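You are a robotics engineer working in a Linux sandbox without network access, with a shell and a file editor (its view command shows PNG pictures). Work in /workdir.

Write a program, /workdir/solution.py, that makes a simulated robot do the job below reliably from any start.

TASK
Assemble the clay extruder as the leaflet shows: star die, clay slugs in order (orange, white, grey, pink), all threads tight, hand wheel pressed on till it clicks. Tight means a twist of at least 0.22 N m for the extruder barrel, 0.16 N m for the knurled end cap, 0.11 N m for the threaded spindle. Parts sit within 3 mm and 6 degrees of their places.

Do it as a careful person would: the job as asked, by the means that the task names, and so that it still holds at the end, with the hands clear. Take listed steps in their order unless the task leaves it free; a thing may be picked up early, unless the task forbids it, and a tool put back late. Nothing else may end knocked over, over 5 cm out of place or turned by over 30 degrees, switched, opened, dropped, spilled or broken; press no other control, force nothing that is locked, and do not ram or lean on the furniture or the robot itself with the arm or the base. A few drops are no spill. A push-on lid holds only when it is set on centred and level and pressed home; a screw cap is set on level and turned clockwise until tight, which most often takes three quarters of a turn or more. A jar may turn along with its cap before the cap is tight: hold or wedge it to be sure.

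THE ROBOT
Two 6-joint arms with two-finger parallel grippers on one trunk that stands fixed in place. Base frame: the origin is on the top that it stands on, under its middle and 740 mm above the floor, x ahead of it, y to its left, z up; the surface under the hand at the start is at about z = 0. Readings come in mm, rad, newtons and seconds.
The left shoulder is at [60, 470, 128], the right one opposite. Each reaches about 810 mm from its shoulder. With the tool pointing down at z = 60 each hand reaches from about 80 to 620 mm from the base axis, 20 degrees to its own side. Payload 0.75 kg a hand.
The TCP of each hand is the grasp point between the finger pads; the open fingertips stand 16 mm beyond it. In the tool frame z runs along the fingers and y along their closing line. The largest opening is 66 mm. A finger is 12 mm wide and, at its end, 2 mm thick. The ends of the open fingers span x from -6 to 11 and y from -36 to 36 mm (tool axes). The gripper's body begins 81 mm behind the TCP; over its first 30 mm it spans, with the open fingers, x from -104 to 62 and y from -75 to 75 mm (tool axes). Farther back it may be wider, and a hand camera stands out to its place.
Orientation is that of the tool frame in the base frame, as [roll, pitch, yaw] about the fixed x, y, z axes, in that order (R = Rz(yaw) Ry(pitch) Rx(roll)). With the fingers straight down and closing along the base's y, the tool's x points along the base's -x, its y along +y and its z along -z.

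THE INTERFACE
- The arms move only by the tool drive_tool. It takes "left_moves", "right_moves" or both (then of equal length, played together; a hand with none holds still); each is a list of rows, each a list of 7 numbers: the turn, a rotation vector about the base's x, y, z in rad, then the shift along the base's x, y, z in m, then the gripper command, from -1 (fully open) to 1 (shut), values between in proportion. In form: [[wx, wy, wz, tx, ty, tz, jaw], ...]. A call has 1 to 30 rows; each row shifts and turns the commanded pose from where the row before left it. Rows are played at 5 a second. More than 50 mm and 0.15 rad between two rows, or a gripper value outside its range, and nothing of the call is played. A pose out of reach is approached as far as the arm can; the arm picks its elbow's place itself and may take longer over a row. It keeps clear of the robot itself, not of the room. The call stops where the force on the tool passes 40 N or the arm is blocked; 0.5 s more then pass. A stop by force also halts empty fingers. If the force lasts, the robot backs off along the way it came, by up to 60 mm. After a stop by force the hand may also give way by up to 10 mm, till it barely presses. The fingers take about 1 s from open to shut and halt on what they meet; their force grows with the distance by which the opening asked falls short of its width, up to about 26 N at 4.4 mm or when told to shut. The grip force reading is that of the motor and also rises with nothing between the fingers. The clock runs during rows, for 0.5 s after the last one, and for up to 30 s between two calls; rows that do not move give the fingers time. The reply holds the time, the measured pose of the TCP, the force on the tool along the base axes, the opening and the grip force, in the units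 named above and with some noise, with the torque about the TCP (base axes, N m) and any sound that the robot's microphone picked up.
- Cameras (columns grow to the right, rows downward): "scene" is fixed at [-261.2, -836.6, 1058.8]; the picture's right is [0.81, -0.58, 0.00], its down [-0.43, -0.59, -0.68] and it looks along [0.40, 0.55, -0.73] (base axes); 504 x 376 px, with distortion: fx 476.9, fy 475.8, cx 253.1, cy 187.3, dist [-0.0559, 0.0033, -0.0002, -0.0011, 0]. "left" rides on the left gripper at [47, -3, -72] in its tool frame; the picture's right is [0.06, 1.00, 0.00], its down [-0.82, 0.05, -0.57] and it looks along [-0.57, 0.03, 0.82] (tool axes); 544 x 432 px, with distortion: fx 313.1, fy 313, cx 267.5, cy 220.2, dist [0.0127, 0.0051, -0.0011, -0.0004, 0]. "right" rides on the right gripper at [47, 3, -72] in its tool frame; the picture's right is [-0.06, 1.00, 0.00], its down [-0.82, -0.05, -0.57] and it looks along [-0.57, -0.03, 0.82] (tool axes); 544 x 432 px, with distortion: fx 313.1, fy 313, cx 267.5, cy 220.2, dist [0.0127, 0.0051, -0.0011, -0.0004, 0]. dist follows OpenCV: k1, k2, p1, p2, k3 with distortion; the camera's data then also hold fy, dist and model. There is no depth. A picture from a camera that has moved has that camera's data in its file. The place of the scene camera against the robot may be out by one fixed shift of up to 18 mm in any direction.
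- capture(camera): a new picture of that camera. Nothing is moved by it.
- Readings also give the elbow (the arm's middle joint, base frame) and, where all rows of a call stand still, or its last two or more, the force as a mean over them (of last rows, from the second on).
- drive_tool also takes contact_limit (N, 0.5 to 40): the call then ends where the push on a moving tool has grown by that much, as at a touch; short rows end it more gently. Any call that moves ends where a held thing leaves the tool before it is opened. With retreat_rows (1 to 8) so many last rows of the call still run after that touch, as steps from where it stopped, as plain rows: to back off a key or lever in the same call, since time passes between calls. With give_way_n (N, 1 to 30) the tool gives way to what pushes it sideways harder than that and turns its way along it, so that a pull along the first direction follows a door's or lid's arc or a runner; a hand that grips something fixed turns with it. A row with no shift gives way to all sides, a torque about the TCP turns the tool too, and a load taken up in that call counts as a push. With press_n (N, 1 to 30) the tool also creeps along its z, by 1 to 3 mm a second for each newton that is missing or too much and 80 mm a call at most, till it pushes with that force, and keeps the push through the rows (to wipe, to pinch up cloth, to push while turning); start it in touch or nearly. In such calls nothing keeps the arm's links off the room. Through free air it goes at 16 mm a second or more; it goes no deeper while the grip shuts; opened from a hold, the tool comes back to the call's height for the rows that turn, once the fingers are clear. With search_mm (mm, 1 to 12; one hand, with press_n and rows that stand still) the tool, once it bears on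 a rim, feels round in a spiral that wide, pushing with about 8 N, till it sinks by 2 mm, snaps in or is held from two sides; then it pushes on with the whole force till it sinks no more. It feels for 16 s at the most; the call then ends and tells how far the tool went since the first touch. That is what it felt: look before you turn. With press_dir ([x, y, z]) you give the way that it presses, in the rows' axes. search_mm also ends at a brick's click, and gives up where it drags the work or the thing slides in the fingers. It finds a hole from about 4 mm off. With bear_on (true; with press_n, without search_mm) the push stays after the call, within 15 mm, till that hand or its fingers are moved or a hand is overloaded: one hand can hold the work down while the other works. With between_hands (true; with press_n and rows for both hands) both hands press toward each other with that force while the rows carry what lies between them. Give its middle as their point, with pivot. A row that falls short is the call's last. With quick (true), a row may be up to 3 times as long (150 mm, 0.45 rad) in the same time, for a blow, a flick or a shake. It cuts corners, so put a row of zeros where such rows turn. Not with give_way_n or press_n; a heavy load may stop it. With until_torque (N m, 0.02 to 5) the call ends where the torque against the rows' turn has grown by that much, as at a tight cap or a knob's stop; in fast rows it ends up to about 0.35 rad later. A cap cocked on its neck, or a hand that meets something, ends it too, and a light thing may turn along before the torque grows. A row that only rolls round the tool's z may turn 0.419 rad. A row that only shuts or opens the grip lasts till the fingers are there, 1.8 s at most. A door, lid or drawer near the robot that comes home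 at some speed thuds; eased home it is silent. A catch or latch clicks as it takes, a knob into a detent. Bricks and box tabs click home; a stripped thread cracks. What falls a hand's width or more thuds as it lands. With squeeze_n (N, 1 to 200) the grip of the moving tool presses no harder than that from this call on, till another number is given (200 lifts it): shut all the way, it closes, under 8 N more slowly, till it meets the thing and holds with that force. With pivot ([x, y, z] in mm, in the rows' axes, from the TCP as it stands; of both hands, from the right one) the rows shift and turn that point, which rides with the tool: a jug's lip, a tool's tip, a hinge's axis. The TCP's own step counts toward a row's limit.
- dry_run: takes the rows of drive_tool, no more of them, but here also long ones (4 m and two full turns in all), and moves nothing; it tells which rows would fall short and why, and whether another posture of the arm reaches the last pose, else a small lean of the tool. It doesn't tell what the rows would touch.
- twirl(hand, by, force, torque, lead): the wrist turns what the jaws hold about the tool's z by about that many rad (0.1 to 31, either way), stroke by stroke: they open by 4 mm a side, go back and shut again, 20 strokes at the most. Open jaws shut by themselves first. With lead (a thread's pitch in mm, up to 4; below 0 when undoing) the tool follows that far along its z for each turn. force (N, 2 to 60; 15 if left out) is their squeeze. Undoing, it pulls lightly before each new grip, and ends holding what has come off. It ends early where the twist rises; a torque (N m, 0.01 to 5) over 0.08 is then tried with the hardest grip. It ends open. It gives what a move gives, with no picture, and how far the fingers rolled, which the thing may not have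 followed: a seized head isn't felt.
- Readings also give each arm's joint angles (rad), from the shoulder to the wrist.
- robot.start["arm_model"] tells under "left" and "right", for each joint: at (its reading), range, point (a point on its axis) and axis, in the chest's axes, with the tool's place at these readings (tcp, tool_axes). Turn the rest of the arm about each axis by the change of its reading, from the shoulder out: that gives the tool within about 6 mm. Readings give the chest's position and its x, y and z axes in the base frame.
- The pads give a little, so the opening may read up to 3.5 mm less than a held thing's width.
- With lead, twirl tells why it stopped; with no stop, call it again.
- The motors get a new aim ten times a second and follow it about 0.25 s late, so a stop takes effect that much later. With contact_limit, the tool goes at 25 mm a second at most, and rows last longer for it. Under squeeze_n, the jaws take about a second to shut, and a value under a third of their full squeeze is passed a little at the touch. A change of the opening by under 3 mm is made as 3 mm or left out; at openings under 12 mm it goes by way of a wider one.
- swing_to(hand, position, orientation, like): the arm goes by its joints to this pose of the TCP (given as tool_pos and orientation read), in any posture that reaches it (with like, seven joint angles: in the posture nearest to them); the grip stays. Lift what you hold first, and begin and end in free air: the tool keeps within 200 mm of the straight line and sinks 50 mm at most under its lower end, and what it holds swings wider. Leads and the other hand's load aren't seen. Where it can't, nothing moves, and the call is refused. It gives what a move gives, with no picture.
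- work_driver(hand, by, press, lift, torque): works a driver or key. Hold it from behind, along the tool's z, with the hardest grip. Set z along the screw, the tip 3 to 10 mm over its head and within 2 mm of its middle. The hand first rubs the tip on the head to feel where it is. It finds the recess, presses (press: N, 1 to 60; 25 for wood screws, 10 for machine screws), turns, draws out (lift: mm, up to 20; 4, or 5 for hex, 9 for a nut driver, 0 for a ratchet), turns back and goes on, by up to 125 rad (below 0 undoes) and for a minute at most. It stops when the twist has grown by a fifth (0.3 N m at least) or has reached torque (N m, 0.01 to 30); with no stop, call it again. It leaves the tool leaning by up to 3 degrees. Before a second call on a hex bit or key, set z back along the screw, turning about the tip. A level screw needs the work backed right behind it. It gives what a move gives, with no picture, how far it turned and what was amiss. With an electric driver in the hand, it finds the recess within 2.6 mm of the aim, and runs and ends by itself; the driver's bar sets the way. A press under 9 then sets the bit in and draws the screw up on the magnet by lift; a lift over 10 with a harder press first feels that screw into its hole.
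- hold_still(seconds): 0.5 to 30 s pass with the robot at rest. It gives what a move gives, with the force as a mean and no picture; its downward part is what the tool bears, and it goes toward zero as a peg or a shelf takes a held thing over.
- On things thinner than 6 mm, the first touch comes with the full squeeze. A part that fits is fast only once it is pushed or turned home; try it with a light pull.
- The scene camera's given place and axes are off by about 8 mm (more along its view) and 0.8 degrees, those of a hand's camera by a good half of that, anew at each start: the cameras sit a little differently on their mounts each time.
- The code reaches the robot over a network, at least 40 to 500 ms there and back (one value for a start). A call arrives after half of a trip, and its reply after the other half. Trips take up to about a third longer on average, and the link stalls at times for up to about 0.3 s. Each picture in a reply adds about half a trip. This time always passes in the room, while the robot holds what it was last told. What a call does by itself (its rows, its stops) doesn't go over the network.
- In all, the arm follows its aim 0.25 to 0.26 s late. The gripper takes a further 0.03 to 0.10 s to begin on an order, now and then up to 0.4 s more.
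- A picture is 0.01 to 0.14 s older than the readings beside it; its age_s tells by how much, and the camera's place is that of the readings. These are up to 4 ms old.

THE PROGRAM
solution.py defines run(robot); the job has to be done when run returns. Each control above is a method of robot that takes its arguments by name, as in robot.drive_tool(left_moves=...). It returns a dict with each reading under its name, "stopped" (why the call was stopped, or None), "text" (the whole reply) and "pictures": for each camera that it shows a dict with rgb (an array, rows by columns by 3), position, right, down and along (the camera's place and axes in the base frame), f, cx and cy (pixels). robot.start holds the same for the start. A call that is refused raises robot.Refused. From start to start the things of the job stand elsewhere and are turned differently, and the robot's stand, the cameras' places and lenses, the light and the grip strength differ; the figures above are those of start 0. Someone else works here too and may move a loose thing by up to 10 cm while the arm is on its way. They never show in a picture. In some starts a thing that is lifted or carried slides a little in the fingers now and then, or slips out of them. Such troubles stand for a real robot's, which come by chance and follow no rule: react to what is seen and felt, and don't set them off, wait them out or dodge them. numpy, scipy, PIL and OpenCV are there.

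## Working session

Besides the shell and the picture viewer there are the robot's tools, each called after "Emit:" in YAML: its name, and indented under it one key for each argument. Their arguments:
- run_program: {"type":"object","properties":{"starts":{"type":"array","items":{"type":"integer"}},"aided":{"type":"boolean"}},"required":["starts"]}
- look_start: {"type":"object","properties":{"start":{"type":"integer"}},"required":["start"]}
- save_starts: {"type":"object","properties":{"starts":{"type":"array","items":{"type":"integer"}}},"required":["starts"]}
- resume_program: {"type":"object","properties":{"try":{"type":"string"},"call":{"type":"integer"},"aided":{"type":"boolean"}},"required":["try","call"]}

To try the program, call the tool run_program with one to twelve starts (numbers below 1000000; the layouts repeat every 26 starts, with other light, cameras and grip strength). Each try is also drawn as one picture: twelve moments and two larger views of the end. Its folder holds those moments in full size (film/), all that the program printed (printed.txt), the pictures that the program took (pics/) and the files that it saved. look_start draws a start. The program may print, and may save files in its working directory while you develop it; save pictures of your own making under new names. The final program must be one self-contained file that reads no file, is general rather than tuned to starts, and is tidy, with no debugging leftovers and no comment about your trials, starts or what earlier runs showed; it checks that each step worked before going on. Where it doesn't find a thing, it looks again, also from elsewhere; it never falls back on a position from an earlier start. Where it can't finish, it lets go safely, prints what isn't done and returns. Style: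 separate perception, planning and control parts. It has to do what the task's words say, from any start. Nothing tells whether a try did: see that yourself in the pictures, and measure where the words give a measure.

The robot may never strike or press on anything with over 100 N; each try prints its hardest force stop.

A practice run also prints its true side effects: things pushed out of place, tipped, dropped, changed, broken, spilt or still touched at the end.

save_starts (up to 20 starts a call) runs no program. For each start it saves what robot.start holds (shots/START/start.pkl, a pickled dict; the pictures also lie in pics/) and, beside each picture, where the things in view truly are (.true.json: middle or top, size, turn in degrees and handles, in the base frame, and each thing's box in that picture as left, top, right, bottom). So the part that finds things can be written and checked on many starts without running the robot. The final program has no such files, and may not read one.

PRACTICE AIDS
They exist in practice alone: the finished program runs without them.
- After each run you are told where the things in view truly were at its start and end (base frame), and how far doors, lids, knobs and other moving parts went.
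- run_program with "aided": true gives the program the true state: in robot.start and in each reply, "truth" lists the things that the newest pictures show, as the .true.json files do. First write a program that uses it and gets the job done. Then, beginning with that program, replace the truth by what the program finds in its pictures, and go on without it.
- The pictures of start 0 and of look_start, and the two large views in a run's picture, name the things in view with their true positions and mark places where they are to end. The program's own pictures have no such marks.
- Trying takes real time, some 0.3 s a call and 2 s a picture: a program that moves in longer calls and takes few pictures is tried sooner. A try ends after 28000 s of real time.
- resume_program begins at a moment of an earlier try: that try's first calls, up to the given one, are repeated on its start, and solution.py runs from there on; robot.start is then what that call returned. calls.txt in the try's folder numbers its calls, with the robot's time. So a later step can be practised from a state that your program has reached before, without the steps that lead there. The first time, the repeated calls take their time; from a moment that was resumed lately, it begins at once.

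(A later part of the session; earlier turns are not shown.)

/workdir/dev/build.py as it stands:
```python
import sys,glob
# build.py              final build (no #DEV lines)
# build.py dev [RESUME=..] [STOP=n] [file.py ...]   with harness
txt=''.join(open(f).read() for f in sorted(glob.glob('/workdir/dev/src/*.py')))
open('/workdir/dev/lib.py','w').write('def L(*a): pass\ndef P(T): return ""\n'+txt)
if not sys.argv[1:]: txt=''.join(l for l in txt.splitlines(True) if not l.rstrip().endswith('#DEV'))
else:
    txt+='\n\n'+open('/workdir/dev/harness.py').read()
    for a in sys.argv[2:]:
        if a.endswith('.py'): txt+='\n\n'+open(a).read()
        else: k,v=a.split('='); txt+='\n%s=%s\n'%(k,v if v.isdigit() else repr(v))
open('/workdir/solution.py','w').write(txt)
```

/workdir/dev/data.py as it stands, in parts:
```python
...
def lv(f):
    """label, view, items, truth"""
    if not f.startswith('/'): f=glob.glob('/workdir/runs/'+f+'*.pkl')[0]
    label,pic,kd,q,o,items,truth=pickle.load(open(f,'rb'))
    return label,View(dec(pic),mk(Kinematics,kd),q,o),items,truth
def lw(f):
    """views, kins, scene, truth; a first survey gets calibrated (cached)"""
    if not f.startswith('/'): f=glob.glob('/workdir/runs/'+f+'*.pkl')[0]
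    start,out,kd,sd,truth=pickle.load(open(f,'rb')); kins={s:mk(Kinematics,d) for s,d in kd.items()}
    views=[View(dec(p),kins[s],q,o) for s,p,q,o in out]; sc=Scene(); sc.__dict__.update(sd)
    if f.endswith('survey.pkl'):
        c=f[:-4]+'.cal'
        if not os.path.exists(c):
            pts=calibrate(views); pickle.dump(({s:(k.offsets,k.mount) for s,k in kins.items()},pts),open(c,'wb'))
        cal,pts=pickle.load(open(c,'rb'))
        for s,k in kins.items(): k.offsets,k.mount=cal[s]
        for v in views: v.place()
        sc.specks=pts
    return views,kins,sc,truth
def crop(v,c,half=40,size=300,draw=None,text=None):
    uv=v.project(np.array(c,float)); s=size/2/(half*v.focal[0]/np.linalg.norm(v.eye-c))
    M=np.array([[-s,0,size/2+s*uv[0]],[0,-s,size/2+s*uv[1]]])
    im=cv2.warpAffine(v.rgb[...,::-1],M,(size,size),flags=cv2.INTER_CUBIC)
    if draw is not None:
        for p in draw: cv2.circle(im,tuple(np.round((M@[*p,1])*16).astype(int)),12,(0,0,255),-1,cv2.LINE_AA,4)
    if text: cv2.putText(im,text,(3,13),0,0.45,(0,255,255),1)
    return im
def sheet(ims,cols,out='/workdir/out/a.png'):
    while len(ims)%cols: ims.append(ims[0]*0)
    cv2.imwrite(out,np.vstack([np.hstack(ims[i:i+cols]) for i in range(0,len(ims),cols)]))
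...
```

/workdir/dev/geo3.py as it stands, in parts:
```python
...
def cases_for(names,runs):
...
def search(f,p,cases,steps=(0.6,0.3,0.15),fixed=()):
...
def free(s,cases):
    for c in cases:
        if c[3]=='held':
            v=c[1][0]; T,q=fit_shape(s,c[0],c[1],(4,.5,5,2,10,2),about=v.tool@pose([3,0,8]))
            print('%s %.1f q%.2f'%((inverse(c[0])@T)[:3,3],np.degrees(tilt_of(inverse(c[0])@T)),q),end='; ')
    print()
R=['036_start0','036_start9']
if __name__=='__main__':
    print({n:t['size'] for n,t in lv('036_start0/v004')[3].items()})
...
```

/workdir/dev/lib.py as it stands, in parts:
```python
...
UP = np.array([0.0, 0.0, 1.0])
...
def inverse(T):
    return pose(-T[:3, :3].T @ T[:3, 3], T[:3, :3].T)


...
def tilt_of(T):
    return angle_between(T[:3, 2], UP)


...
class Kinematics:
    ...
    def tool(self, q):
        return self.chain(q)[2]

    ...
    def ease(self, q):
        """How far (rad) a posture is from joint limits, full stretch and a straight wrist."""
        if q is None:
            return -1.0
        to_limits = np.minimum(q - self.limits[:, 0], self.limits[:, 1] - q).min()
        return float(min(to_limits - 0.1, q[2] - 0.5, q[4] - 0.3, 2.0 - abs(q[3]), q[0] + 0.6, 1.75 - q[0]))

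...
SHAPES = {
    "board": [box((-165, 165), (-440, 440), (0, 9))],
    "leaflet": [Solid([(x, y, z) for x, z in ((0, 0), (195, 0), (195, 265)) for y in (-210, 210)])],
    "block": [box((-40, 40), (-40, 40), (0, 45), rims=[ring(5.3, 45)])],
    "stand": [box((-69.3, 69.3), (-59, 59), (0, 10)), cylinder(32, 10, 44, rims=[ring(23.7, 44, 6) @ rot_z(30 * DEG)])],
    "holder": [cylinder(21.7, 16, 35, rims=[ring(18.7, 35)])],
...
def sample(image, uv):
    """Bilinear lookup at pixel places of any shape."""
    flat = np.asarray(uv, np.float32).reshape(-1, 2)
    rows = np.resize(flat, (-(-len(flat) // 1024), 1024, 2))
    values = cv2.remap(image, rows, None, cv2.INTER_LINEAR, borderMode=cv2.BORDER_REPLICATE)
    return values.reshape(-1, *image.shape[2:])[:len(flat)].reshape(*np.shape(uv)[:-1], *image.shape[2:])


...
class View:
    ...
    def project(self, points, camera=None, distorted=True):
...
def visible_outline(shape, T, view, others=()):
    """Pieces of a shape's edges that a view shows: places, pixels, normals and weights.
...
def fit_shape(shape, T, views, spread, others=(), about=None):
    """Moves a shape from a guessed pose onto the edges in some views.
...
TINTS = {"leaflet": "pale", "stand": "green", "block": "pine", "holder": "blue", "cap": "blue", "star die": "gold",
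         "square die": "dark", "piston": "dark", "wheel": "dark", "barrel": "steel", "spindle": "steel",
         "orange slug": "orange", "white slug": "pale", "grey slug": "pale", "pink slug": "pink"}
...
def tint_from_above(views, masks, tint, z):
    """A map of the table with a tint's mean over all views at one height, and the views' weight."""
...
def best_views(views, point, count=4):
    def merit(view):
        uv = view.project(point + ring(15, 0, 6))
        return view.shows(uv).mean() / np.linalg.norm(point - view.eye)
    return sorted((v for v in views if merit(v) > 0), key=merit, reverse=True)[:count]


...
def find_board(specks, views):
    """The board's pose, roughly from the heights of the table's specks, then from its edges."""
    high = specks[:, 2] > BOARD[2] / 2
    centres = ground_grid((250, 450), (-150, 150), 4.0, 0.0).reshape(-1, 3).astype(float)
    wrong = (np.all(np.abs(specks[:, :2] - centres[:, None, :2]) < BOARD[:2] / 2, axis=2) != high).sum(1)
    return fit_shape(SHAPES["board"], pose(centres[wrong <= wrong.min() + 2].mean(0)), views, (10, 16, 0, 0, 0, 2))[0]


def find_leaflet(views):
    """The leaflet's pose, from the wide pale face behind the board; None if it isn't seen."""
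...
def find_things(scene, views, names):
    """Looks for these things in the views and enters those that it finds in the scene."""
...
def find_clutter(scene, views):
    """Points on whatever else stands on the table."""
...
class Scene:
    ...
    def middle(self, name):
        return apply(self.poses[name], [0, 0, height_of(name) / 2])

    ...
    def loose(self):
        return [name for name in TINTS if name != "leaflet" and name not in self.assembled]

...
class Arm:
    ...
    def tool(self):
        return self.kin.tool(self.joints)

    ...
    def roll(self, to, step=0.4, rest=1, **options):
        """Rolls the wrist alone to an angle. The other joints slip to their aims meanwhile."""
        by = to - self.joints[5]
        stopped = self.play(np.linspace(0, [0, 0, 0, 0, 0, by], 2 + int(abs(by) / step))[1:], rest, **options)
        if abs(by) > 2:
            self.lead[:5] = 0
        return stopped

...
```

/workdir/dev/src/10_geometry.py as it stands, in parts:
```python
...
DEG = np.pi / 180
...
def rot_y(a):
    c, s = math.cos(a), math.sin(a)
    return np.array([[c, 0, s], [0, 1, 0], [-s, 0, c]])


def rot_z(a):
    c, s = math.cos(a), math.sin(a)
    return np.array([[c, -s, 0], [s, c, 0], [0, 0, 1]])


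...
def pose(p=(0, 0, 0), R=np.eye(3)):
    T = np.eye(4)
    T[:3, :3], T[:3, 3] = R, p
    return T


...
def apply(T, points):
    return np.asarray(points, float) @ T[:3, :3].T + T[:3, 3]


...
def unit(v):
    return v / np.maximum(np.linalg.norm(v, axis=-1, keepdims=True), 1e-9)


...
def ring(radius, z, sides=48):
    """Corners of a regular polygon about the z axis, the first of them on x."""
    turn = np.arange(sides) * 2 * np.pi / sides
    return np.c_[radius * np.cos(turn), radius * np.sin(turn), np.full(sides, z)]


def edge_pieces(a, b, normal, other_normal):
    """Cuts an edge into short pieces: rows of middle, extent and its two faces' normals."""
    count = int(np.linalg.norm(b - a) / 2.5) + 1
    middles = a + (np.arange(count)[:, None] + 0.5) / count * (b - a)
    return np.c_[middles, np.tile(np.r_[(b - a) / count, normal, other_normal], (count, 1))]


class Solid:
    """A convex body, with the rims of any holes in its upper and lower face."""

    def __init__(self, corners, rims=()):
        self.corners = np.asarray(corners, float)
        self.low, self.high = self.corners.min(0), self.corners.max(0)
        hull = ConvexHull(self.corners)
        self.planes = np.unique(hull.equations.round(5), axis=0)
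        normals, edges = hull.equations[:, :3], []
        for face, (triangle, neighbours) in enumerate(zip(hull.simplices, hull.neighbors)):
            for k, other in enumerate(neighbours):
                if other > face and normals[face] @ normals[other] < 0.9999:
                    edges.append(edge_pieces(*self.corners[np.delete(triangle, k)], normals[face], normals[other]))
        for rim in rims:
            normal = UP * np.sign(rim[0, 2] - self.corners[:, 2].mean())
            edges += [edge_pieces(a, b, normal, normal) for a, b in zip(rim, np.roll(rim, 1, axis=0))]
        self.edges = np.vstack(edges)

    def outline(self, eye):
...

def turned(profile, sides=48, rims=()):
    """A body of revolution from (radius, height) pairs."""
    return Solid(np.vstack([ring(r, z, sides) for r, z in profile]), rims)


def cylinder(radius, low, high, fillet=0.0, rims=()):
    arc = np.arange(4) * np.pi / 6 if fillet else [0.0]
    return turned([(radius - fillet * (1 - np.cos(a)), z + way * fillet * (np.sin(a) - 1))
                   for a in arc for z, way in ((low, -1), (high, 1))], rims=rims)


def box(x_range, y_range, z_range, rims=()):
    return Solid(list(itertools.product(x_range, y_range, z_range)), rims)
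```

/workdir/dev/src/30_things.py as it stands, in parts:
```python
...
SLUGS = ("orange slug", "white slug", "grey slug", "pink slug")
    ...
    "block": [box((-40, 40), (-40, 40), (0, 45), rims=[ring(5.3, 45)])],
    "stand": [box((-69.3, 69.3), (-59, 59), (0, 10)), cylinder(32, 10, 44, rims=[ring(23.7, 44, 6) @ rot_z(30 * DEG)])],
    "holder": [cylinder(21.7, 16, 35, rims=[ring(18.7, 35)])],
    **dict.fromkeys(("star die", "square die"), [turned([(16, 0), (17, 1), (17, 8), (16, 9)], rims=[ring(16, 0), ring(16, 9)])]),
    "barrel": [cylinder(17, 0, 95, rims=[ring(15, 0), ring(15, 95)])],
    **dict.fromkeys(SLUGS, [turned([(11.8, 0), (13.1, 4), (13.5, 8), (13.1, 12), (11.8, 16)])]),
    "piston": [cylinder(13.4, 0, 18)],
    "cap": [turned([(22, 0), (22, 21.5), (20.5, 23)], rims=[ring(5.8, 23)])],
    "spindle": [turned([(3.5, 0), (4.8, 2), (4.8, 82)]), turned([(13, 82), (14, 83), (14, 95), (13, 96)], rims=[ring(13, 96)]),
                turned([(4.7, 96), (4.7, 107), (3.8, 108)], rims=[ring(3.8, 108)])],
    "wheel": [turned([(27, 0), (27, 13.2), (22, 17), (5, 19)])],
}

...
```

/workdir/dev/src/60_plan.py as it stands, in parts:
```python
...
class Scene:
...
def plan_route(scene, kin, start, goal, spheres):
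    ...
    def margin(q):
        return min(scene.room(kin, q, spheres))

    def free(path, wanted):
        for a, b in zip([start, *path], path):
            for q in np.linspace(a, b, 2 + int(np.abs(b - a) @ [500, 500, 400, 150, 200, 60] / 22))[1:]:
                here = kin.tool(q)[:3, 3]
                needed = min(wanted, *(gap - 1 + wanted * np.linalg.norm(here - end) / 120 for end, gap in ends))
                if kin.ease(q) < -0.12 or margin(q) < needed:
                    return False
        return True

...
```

```bash
cd /workdir/dev; python3 - <<'EOF'
import re
def sub(f,a,b,c=1):
    s=open(f).read(); assert a in s,(f,a); open(f,'w').write(s.replace(a,b,c))
sub('src/60_plan.py','if kin.ease(q) < -0.12 or margin(q) < needed:','if kin.ease(q) < min(0.0, kin.ease(start)) - 0.12 or margin(q) < needed:')
sub('src/10_geometry.py','''    """A convex body, with the rims of any holes in its upper and lower face."""

    def __init__(self, corners, rims=()):''','''    """A convex body, with the rims of any holes in its ends and any bands round its side."""

    def __init__(self, corners, rims=(), bands=()):''')
sub('src/10_geometry.py','''        self.edges = np.vstack(edges)
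''','''        for band in bands:
            edges += [edge_pieces(a, b, *[unit((a + b) * [1, 1, 0])] * 2) for a, b in zip(band, np.roll(band, 1, axis=0))]
        self.edges = np.vstack(edges)
''')
sub('src/10_geometry.py','''def turned(profile, sides=48, rims=()):
    """A body of revolution from (radius, height) pairs."""
    return Solid(np.vstack([ring(r, z, sides) for r, z in profile]), rims)


def cylinder(radius, low, high, fillet=0.0, rims=()):
    arc = np.arange(4) * np.pi / 6 if fillet else [0.0]
    return turned([(radius - fillet * (1 - np.cos(a)), z + way * fillet * (np.sin(a) - 1))
                   for a in arc for z, way in ((low, -1), (high, 1))], rims=rims)
''','''def turned(profile, rims=(), bands=()):
    """A body of revolution; its profile, rims and bands are (radius, height) pairs."""
    profile, rims, bands = ([ring(*circle) for circle in circles] for circles in (profile, rims, bands))
    return Solid(np.vstack(profile), rims, bands)


def cylinder(radius, low, high):
    return turned([(radius, low), (radius, high)])
''')
s=open('src/30_things.py').read()
a=s.index('    "stand": [box'); b=s.index('    "wheel": [turned')
s=s[:a]+'''    "stand": [box((-69.3, 69.3), (-59, 59), (0, 10)),
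              Solid(np.vstack([ring(32, 10), ring(32, 44)]), rims=[ring(23.7, 44, 6) @ rot_z(30 * DEG)])],
    "holder": [turned([(21.7, 16), (21.7, 35)], rims=[(18.7, 35)])],
    **dict.fromkeys(("star die", "square die"), [turned([(16, 0), (17, 1), (17, 8), (16, 9)], rims=[(16, 0), (16, 9)])]),
    "barrel": [turned([(16.7, 0), (16.7, 95)], rims=[(15.3, 0), (15.3, 95)], bands=[(16.7, 13), (16.7, 82)])],
    **dict.fromkeys(SLUGS, [turned([(12.45, 0), (14.2, 4), (14.7, 8), (14.2, 12), (12.45, 16)])]),
    "piston": [turned([(13.6, 0), (14, 1.3), (14, 16.7), (13, 18)], rims=[(13, 18)], bands=[(14, 9.5)])],
    "cap": [turned([(22.3, 0), (22.3, 21.5), (21.3, 23)], rims=[(6.6, 23)])],
    "spindle": [turned([(3.5, 0), (4.8, 2), (4.8, 82)]), turned([(13, 82), (14, 83), (14, 95), (13, 96)], rims=[(13, 96)]),
                turned([(4.7, 96), (4.7, 107), (3.8, 108)], rims=[(3.8, 108)])],
'''+s[b:]
open('src/30_things.py','w').write(s)
EOF
python3 build.py dev; cat > g4.py <<'EOF'
from geo3 import *
ims=[]
def add(s,cases,half,h):
    for c in cases:
        T=fit_shape(s,c[0],c[1],c[2],about=pose(c[0][:3,3],c[0][:3,:3]))[0]
        ims.append(crop(c[1][0],apply(T,[0,0,h]),half,340,visible_outline(s,T,c[1][0])[1]))
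C=cases_for(['piston'],R)
f=lambda p:[turned([(p[0],0),(14,1.3),(14,16.7),(13,18)],rims=[(13,18)],bands=[(14,p[1]),(14,p[2])])]
p=max(([13.6,a,a+d] for a in np.arange(4,13,1.) for d in (1.5,2.5)),key=lambda p:np.mean([fit_shape(f(p),c[0],c[1],c[2],about=pose(c[0][:3,3],c[0][:3,:3]))[1] for c in C[1::4]]))
p=search(f,p,C); free(f(p),C); add(f(p),C[:4],22,9)
C=cases_for(['barrel'],R)
for n in (26,27,29):
    l,v,it,t=lv('036_start0/v%03d'%n); C.append([v.tool@pose([0.3,0,86.5],rot_y(np.pi)),[v],(1.5,0.5,0.3,0.3,0.3,0),'held'])
for n in (30,31,32,33,34,52,72,87,99,145):
    l,v,it,t=lv('036_start0/v%03d'%n); C.append([pose([*it[-1][1][:2,3],t['barrel']['foot_top_z'][0]]),[v],(1,1,0.3,0,0,0),'gauge'])
f=lambda p:[turned([(p[0],0),(p[2],p[4]),(p[2],95-p[4]),(p[0],95)],rims=[(p[1],95),(p[0],95)],bands=[(p[2],p[3]),(p[2],95-p[3])])]
p=search(f,[16.4,15.2,17,13,1],C); free(f(p),C); add(f(p),C[1:2]+C[4:5]+C[6:7]+C[-2:-1],32,80)
C=cases_for(['holder'],R)
f=lambda p:[turned([(p[0],p[3]),(p[0],34),(p[2],35)],rims=[(p[1],35)])]
p=search(f,[22,18.7,21.5,16],C); free(f(p),C); add(f(p),C[:4],32,22)
sheet(ims,4)
EOF
time python3 g4.py
```

```text
22 [13.6 11.  13.5] 0.6272856103702428
[13.  11.  13.5] 0.627
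[13.  11.  13.5] 0.627
[13.   11.15 13.5 ] 0.627
[ 1.01 -0.1   1.76] 11.9 q0.63; [ 0.91 -0.12  5.49] 18.9 q0.57; [ 0.51 -0.1   1.32] 8.7 q0.61; [ 0.81 -0.08  1.28] 8.8 q0.61; [-0.07 -0.1   1.75] 8.9 q0.60; [ 1.67 -0.14  2.01] 9.3 q0.60; [ 1.85 -0.08  5.39] 19.0 q0.61; [1.13 0.07 5.74] 19.0 q0.58; [ 1.31 -0.15  3.29] 9.0 q0.58; [ 1.45 -0.1   1.1 ] 8.9 q0.60; [ 1.88 -0.03  5.45] 19.0 q0.58; 
16 [16.4 15.2 17.  13.   1. ] 0.5602656236763655
[16.4 15.2 17.  10.6  2.2] 0.582
[16.4 15.2 17.  10.6  2.5] 0.582
[16.55 15.35 17.15 10.75  2.5 ] 0.602
[ 1.39 -0.19 -0.5 ] 0.0 q0.49; [-4.83  2.43  0.51] 3.9 q0.42; [0.95 0.06 1.43] 0.5 q0.59; [0.79 0.14 1.4 ] 0.4 q0.55; 
8 [22.  18.7 21.5 16. ] 0.6304105759800857
[22.  19.3 21.5 17.2] 0.673
[22.  19.  21.2 16.9] 0.677
[22.  19.  21.2 16.9] 0.677
[0.13 0.43 0.37] 1.2 q0.78; [ 0.39 -0.39  2.03] 1.0 q0.78; [0.34 0.55 0.11] 1.6 q0.77; [ 1.39 -0.28  1.55] 0.9 q0.82; 
real	0m11.634s
user	0m12.324s
sys	0m0.247s
```

View /workdir/out/a.png

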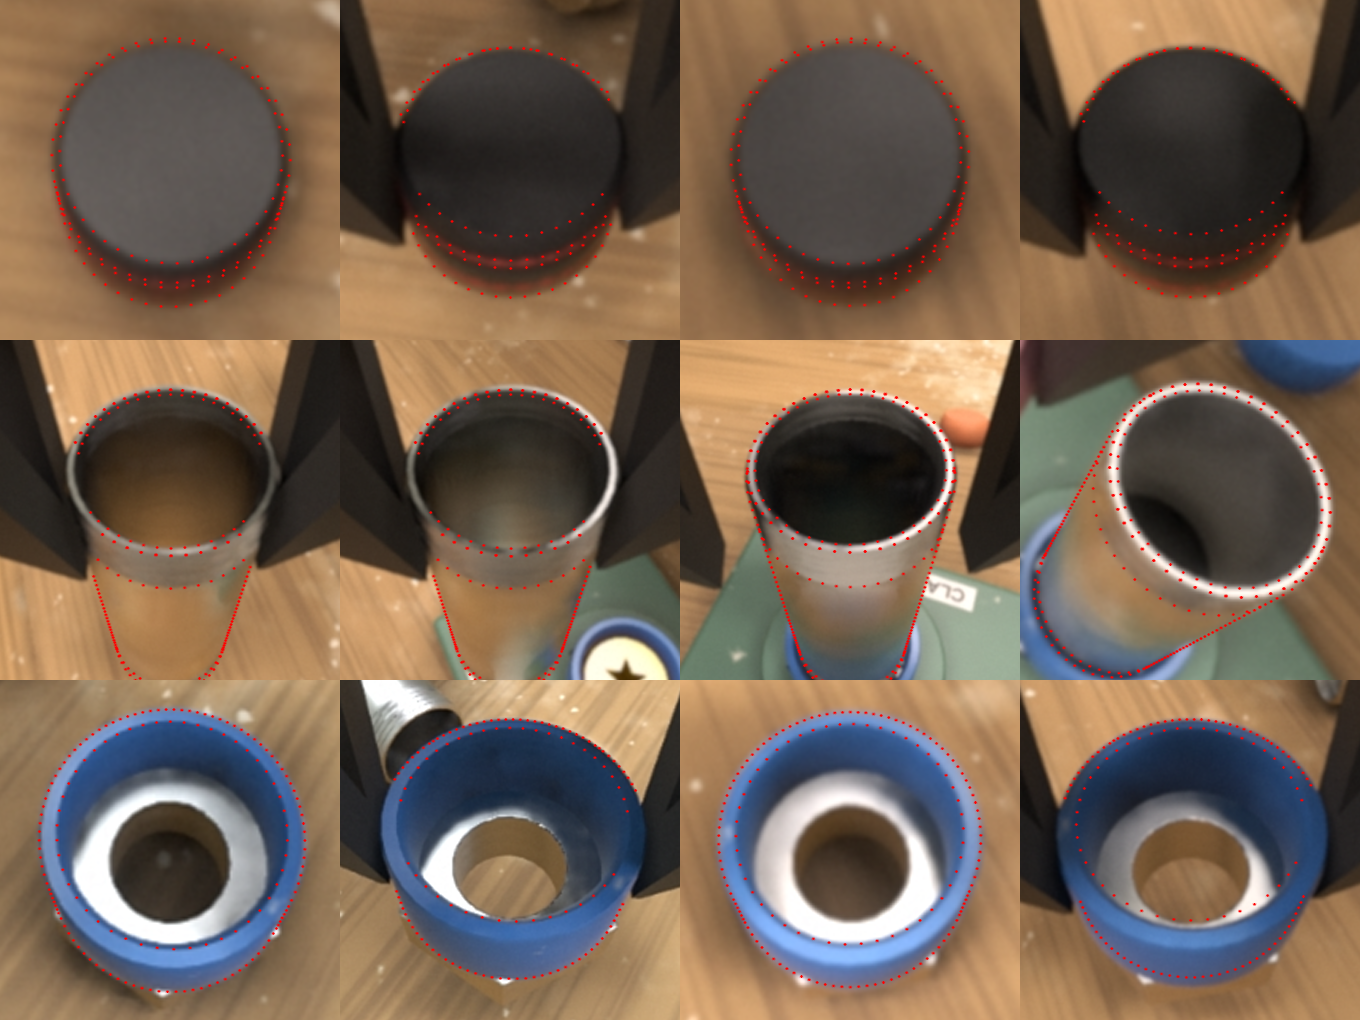

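```bash
cd /workdir/dev; cat > g4.py <<'EOF'
from geo3 import *
C=cases_for(['piston'],R)
P=[(13.6,0),(14,1.3),(14,16.7),(13,18)]
for name,s in dict(plain=[turned(P)],b1=[turned(P,bands=[(14,11.1),(14,13.5)])],b2=[turned(P,bands=[(14,11.1),(14,13.5),(14,6)])],toponly=[turned([(14,12.2),(14,16.7),(13,18)])],
   top13=[turned([(14,13.5),(14,16.7),(13,18)])],top5=[turned([(14,5),(14,16.7),(13,18)],bands=[(14,11.1),(14,13.5)])]).items():
    print(name,[round(np.mean([fit_shape(s,c[0],c[1],c[2],about=pose(c[0][:3,3],c[0][:3,:3]))[1] for c in C if c[3]==k]),2) for k in('hover','held')]); free(s,C[:14])
EOF
python3 g4.py; python3 - <<'EOF'
import sys; sys.path.insert(0,'/workdir/dev')
from geo3 import *
C=cases_for(['piston'],R)
s=SHAPES['piston']
for c in C[1:6:2]:
    v=c[1][0]; T=fit_shape(s,c[0],c[1],c[2],about=pose(c[0][:3,3],c[0][:3,:3]))[0]
    e=apply(inverse(T),v.eye); d=unit(e*[1,1,0])
    zs=np.arange(18,-3,-1.); print(np.round(sample(v.smooth,v.project(apply(T,14*d+zs[:,None]*UP)))).astype(int).T)
EOF
```

```text
plain [np.float64(0.72), np.float64(0.71)]
[ 1.32 -0.17 -0.86] 3.8 q0.83; [ 1.46 -0.21  0.89] 2.3 q0.78; [ 0.77 -0.17 -0.71] 1.7 q0.79; [ 1.1  -0.16 -0.65] 2.5 q0.75; [ 0.12 -0.18 -0.38] 0.9 q0.78; [ 1.85 -0.21  0.14] 2.2 q0.83; [ 2.34 -0.21  0.99] 2.8 q0.81; 
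b1 [np.float64(0.64), np.float64(0.61)]
[0.68 0.05 3.52] 18.2 q0.77; [0.97 0.01 5.19] 18.6 q0.74; [ 0.77 -0.12  1.46] 11.7 q0.67; [ 1.05 -0.05  1.35] 11.4 q0.63; [ 0.15 -0.12  1.72] 11.0 q0.62; [1.4  0.04 4.49] 18.5 q0.77; [ 1.88 -0.04  5.18] 18.6 q0.76; 
b2 [np.float64(0.59), np.float64(0.57)]
[0.67 0.04 3.52] 18.2 q0.79; [ 0.97 -0.01  5.19] 18.6 q0.74; [ 0.44 -0.05  1.75] 11.2 q0.62; [0.63 0.03 3.55] 17.6 q0.70; [-0.21 -0.03  2.26] 11.4 q0.59; [1.41 0.02 4.48] 18.5 q0.78; [ 1.88 -0.08  5.18] 18.6 q0.77; 
toponly [np.float64(0.69), np.float64(0.66)]
[0.97 0.09 2.22] 16.3 q0.75; [0.67 0.13 4.59] 15.8 q0.78; [-0.14  0.04  1.77] 8.4 q0.73; [ 1.96 -0.19 -2.15] 0.3 q0.75; [-0.44  0.    1.8 ] 8.4 q0.65; [0.37 0.13 4.4 ] 13.8 q0.77; [1.53 0.13 4.63] 15.8 q0.79; 
top13 [np.float64(0.72), np.float64(0.67)]
[0.92 0.01 1.24] 11.0 q0.66; [0.57 0.13 4.91] 16.3 q0.75; [0.1  0.07 1.9 ] 10.2 q0.71; [0.79 0.05 1.52] 11.0 q0.72; [ 0.67 -0.14 -1.03] 1.1 q0.80; [0.35 0.14 4.61] 14.5 q0.76; [1.61 0.13 4.85] 16.8 q0.77; 
top5 [np.float64(0.62), np.float64(0.53)]
[ 0.73 -0.03  3.35] 18.0 q0.76; [ 0.9  -0.04  5.12] 18.1 q0.75; [-0.   -0.03  1.7 ] 8.9 q0.67; [ 0.26 -0.03  1.51] 8.2 q0.62; [-0.58 -0.03  1.98] 8.4 q0.61; [1.35 0.02 4.46] 18.2 q0.79; [ 1.81 -0.04  5.12] 18.1 q0.78; 
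[[ 49  49  50  59  79  93  82  66  60  62  68  78  91 101 107 115 128 143 152 157 160]
 [ 42  41  39  39  43  46  44  42  44  47  49  52  55  60  67  79  94 107 116 120 122]
 [ 38  37  35  34  37  39  36  33  35  36  37  37  39  41  44  52  62  73  80  83  84]]
[[ 44  44  44  45  49  63  78  75  63  58  60  65  73  84  97 106 115 125 136 143 147]
 [ 35  35  34  33  32  33  37  37  36  39  42  45  48  51  55  62  74  87  98 105 109]
 [ 29  29  27  26  24  25  27  27  25  26  28  29  30  31  34  38  45  55  64  71  74]]
[[ 45  45  46  53  66  75  71  62  59  62  68  78  92 106 114 118 125 132 137 139 139]
 [ 35  34  34  33  35  37  37  37  40  43  46  49  53  59  66  76  86  96 101 103 103]
 [ 29  28  27  25  27  28  27  25  26  28  29  30  33  37  41  46  54  62  68  70  70]]
```

```bash
cd /workdir/dev; python3 - <<'EOF'
def sub(f,a,b,c=1):
    s=open(f).read(); assert a in s,(f,a); open(f,'w').write(s.replace(a,b,c))
f='src/30_things.py'
sub(f,'[turned([(21.7, 16), (21.7, 35)], rims=[(18.7, 35)])]','[turned([(22, 16.8), (22, 34), (21.2, 35)], rims=[(19, 35)])]')
sub(f,'''[turned([(16.7, 0), (16.7, 95)], rims=[(15.3, 0), (15.3, 95)], bands=[(16.7, 13), (16.7, 82)])],''','''[turned([(16.55, 0), (17.1, 2.5), (17.1, 92.5), (16.55, 95)], rims=[(15.3, 0), (15.3, 95)],
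                      bands=[(17.1, 10.7), (17.1, 84.3)])],''')
sub(f,', rims=[(13, 18)], bands=[(14, 9.5)])]',')]')
EOF
cat > ed.py <<'EOF'
def sub(f,a,b,c=1):
    f='/workdir/dev/src/'+[x for x in __import__('os').listdir('/workdir/dev/src') if x.startswith(f)][0] if f.isdigit() else f
    s=open(f).read(); assert a in s,(f,a); open(f,'w').write(s.replace(a,b,c))
def cut(f,a,b,new):
    """replace from a up to (not including) b"""
    f='/workdir/dev/src/'+[x for x in __import__('os').listdir('/workdir/dev/src') if x.startswith(f)][0] if f.isdigit() else f
    s=open(f).read(); i=s.index(a); j=s.index(b,i+1) if b else len(s); open(f,'w').write(s[:i]+new+s[j:])
EOF
cat > td.py <<'EOF'
from data import *
from multiprocessing import Pool
cv2.setNumThreads(1)
def check(sc,truth,names):
    names=[n for n in names if n in truth]
    d={n:sc.middle(n)-truth[n]['centre'] for n in names if n in sc.poses}
    sh=np.median(list(d.values()),0)*[1,1,0]; o=[]
    for n in names:
        if n not in d: o.append(n+' MISSING'); continue
        e=d[n]-sh; t=np.degrees(tilt_of(sc.poses[n])); tt=truth[n]['tilt']; bad=np.linalg.norm(e)>5.5 or min(abs(t-tt),abs(180-t-tt))>6
        if bad or sc.quality.get(n,1)<LOW: o.append('%s%s q%.2f %s'%('!!' if bad else '',n,sc.quality.get(n,0),'%s t%d/%d'%(np.round(e),t,tt) if bad else ''))
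    return '; '.join(o)
LOW=0.35
def setup(f):
    V,k,sc,truth=lw(f)
    if f.endswith('survey.pkl'): sc.poses['board']=find_board(sc.specks,V)
    if 'leaflet' not in sc.poses:
        l=find_leaflet(V)
        if l is not None: sc.poses['leaflet']=l
    sc.quality={}
    return V,sc,truth
def one(f):
    V,sc,truth=setup(f); t1=time.time(); names=sc.loose()
    for n in names:
        if n!='stand' or not sc.assembled: sc.poses.pop(n,None)
    find_things(sc,V,names); t2=time.time(); sc.clutter=find_clutter(sc,V)
    pickle.dump(sc.__dict__,open(f[:-4]+'.sc','wb'))
    return '%s %.0fs %s %s c%d'%(f[14:].split('_s')[0]+'_'+f.split('start')[1][:-4].replace('_again','').replace('_survey',''),t2-t1,check(sc,truth,names),np.array(sc.__dict__.get('lights',[])),len(sc.clutter)//3)
if __name__=='__main__':
    fs=[f for a in sys.argv[1:] for f in sorted(glob.glob('/workdir/runs/'+a+'*.pkl')) if 'near' not in f and '/w0' in f or '/w1' in f and 'near' not in f]
    with Pool(2) as p:
        for r in p.imap(one,fs): print(r,flush=True)
EOF
python3 build.py dev; export OMP_NUM_THREADS=1; time python3 td.py '037*/w' '036_start0/w00'
```

```text
037_1/w001 8s !!white slug q0.66 [-1.  1.  3.] t88/0 [0.18 0.28] c45
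037_1/w002 9s spindle MISSING; !!white slug q0.62 [-0.  1.  4.] t89/0 [0.22 0.33] c32
037_1/w003 9s  [0.15 0.24] c58
037_10/w001 9s !!barrel q0.30 [  81. -584.  -11.] t89/90; spindle q0.34 ; !!grey slug q0.53 [ 1. -0. -1.] t23/32 [ 0.47 -0.01] c61
037_10/w002 8s spindle MISSING [0.48 0.05] c58
037_10/w003 9s !!spindle q0.34 [3. 2. 4.] t84/77; !!grey slug q0.50 [ 0.  1. -5.] t0/32 [ 0.38 -0.03] c46
037_11/w001 8s spindle q0.31 ; !!grey slug q0.46 [ 1. -0. -2.] t22/36 [ 0.48 -0.01] c50
037_11/w002 9s barrel MISSING; spindle q0.32 ; !!grey slug q0.48 [ 1.  0. -1.] t26/36 [ 0.46 -0.01] c30
037_11/w003 8s !!grey slug q0.46 [ 2.  0. -1.] t19/36 [ 0.48 -0.06] c50
037_13/w001 9s  [0.04 0.34] c58
037_13/w002 9s spindle MISSING [0.37 0.04] c58
037_13/w003 9s !!barrel q0.31 [-325. -382.   22.] t0/90; spindle q0.31  [0.01 0.36] c58
037_15/w001 10s  [0.31 0.18] c50
037_15/w002 9s spindle MISSING [0.38 0.14] c29
037_15/w003 10s spindle MISSING [0.32 0.13] c49
037_19/w001 10s  [0.5  0.09] c40
037_19/w002 9s spindle MISSING [0.52 0.14] c33
037_19/w003 9s !!spindle q0.41 [5. 4. 1.] t85/83 [0.13 0.48] c41
037_22/w001 9s  [0.41 0.15] c51
037_22/w002 9s !!barrel q0.35 [ 119. -719.  -10.] t84/90; !!spindle q0.27 [-44.  -6.  -1.] t85/83 [0.45 0.19] c38
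037_22/w003 9s !!spindle q0.26 [-42.  -6.  -3.] t88/83 [0.43 0.14] c46
037_24/w001 9s  [0.14 0.38] c28
037_24/w002 9s  [0.41 0.14] c49
037_24/w003 9s spindle MISSING [0.09 0.35] c47
037_4/w001 9s !!star die q0.75 [-6. -4. -0.] t0/0; !!square die q0.76 [-7. -2. -0.] t0/0; !!wheel q0.80 [-7.  0. -1.] t0/0; !!barrel q0.51 [-3. -0. -5.] t92/90; !!spindle q0.38 [-58. 315.   5.] t89/83; !!grey slug q0.62 [ 6. -0.  0.] t0/0 [0.12 0.37] c91
037_4/w002 9s !!star die q0.72 [-7. -4. -1.] t0/0; !!square die q0.75 [-8. -3. -0.] t0/0; !!wheel q0.83 [-8. -0. -1.] t0/0; barrel MISSING; !!spindle q0.33 [ 79. 522.   5.] t85/83; !!grey slug q0.58 [6. 0. 0.] t0/0 [0.43 0.12] c91
037_4/w003 9s !!star die q0.44 [-6. -4. -3.] t0/0; !!square die q0.68 [-7. -2. -1.] t0/0; !!wheel q0.82 [-7.  0. -1.] t0/0; spindle MISSING; !!grey slug q0.61 [ 6. -0. -0.] t0/0 [0.06 0.43] c85
037_6/w001 8s  [0.41 0.03] c39
037_6/w002 8s barrel MISSING; spindle q0.33  [0.02 0.37] c22
037_6/w003 8s  [-0.01  0.38] c41
037_8/w001 9s spindle q0.33 ; !!orange slug q0.48 [ 1. -0. -1.] t21/38 [0.12 0.39] c60
037_8/w002 9s !!orange slug q0.47 [ 1. -0. -1.] t25/38 [0.09 0.4 ] c63
037_8/w003 8s spindle MISSING; !!orange slug q0.50 [ 0.  0. -6.] t0/38 [0.15 0.32] c88
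036_0/w001 8s barrel MISSING; !!orange slug q0.40 [ 1. -0. -2.] t10/27 [0.01 0.3 ] c98
036_0/w002 8s barrel MISSING; !!orange slug q0.46 [ 1. -0. -2.] t12/27 [0.08 0.4 ] c0
036_0/w003 8s barrel MISSING; !!orange slug q0.37 [-1. -0. -5.] t0/27 [-0.04  0.28] c102
real	3m43.593s
user	7m10.182s
sys	0m3.789s
```

```bash
cd /workdir/dev; cat > g5.py <<'EOF'
from td import *
ims=[]
for f,n in (('036_start0/w001','barrel'),('037_start10/w001','barrel'),('037_start1/w002','spindle'),('037_start22/w003','spindle'),('037_start4/w003','spindle'),('037_start1/w001','white slug')):
    V,sc,truth=setup(glob.glob('/workdir/runs/'+f+'*.pkl')[0]); c=np.array(truth[n]['centre'],float)
    ims+=[crop(v,c,70 if 'slug' not in n else 30,200,text=f[4:]) for v in (best_views(V,c,5)*3)[:5]]
    g,m,w=tint_from_above(V,[v.open_area for v in V],TINTS[n],c[2]); i,j=np.unravel_index(np.linalg.norm(g-c,axis=-1).argmin(),m.shape)
    m=np.pad(m,30)[i:i+60,j:j+60]; ims.append(cv2.cvtColor(cv2.resize((m*255).astype(np.uint8),(200,200),interpolation=0),cv2.COLOR_GRAY2BGR))
sheet(ims,6)
EOF
python3 g5.py
```

```text
(no output)
```

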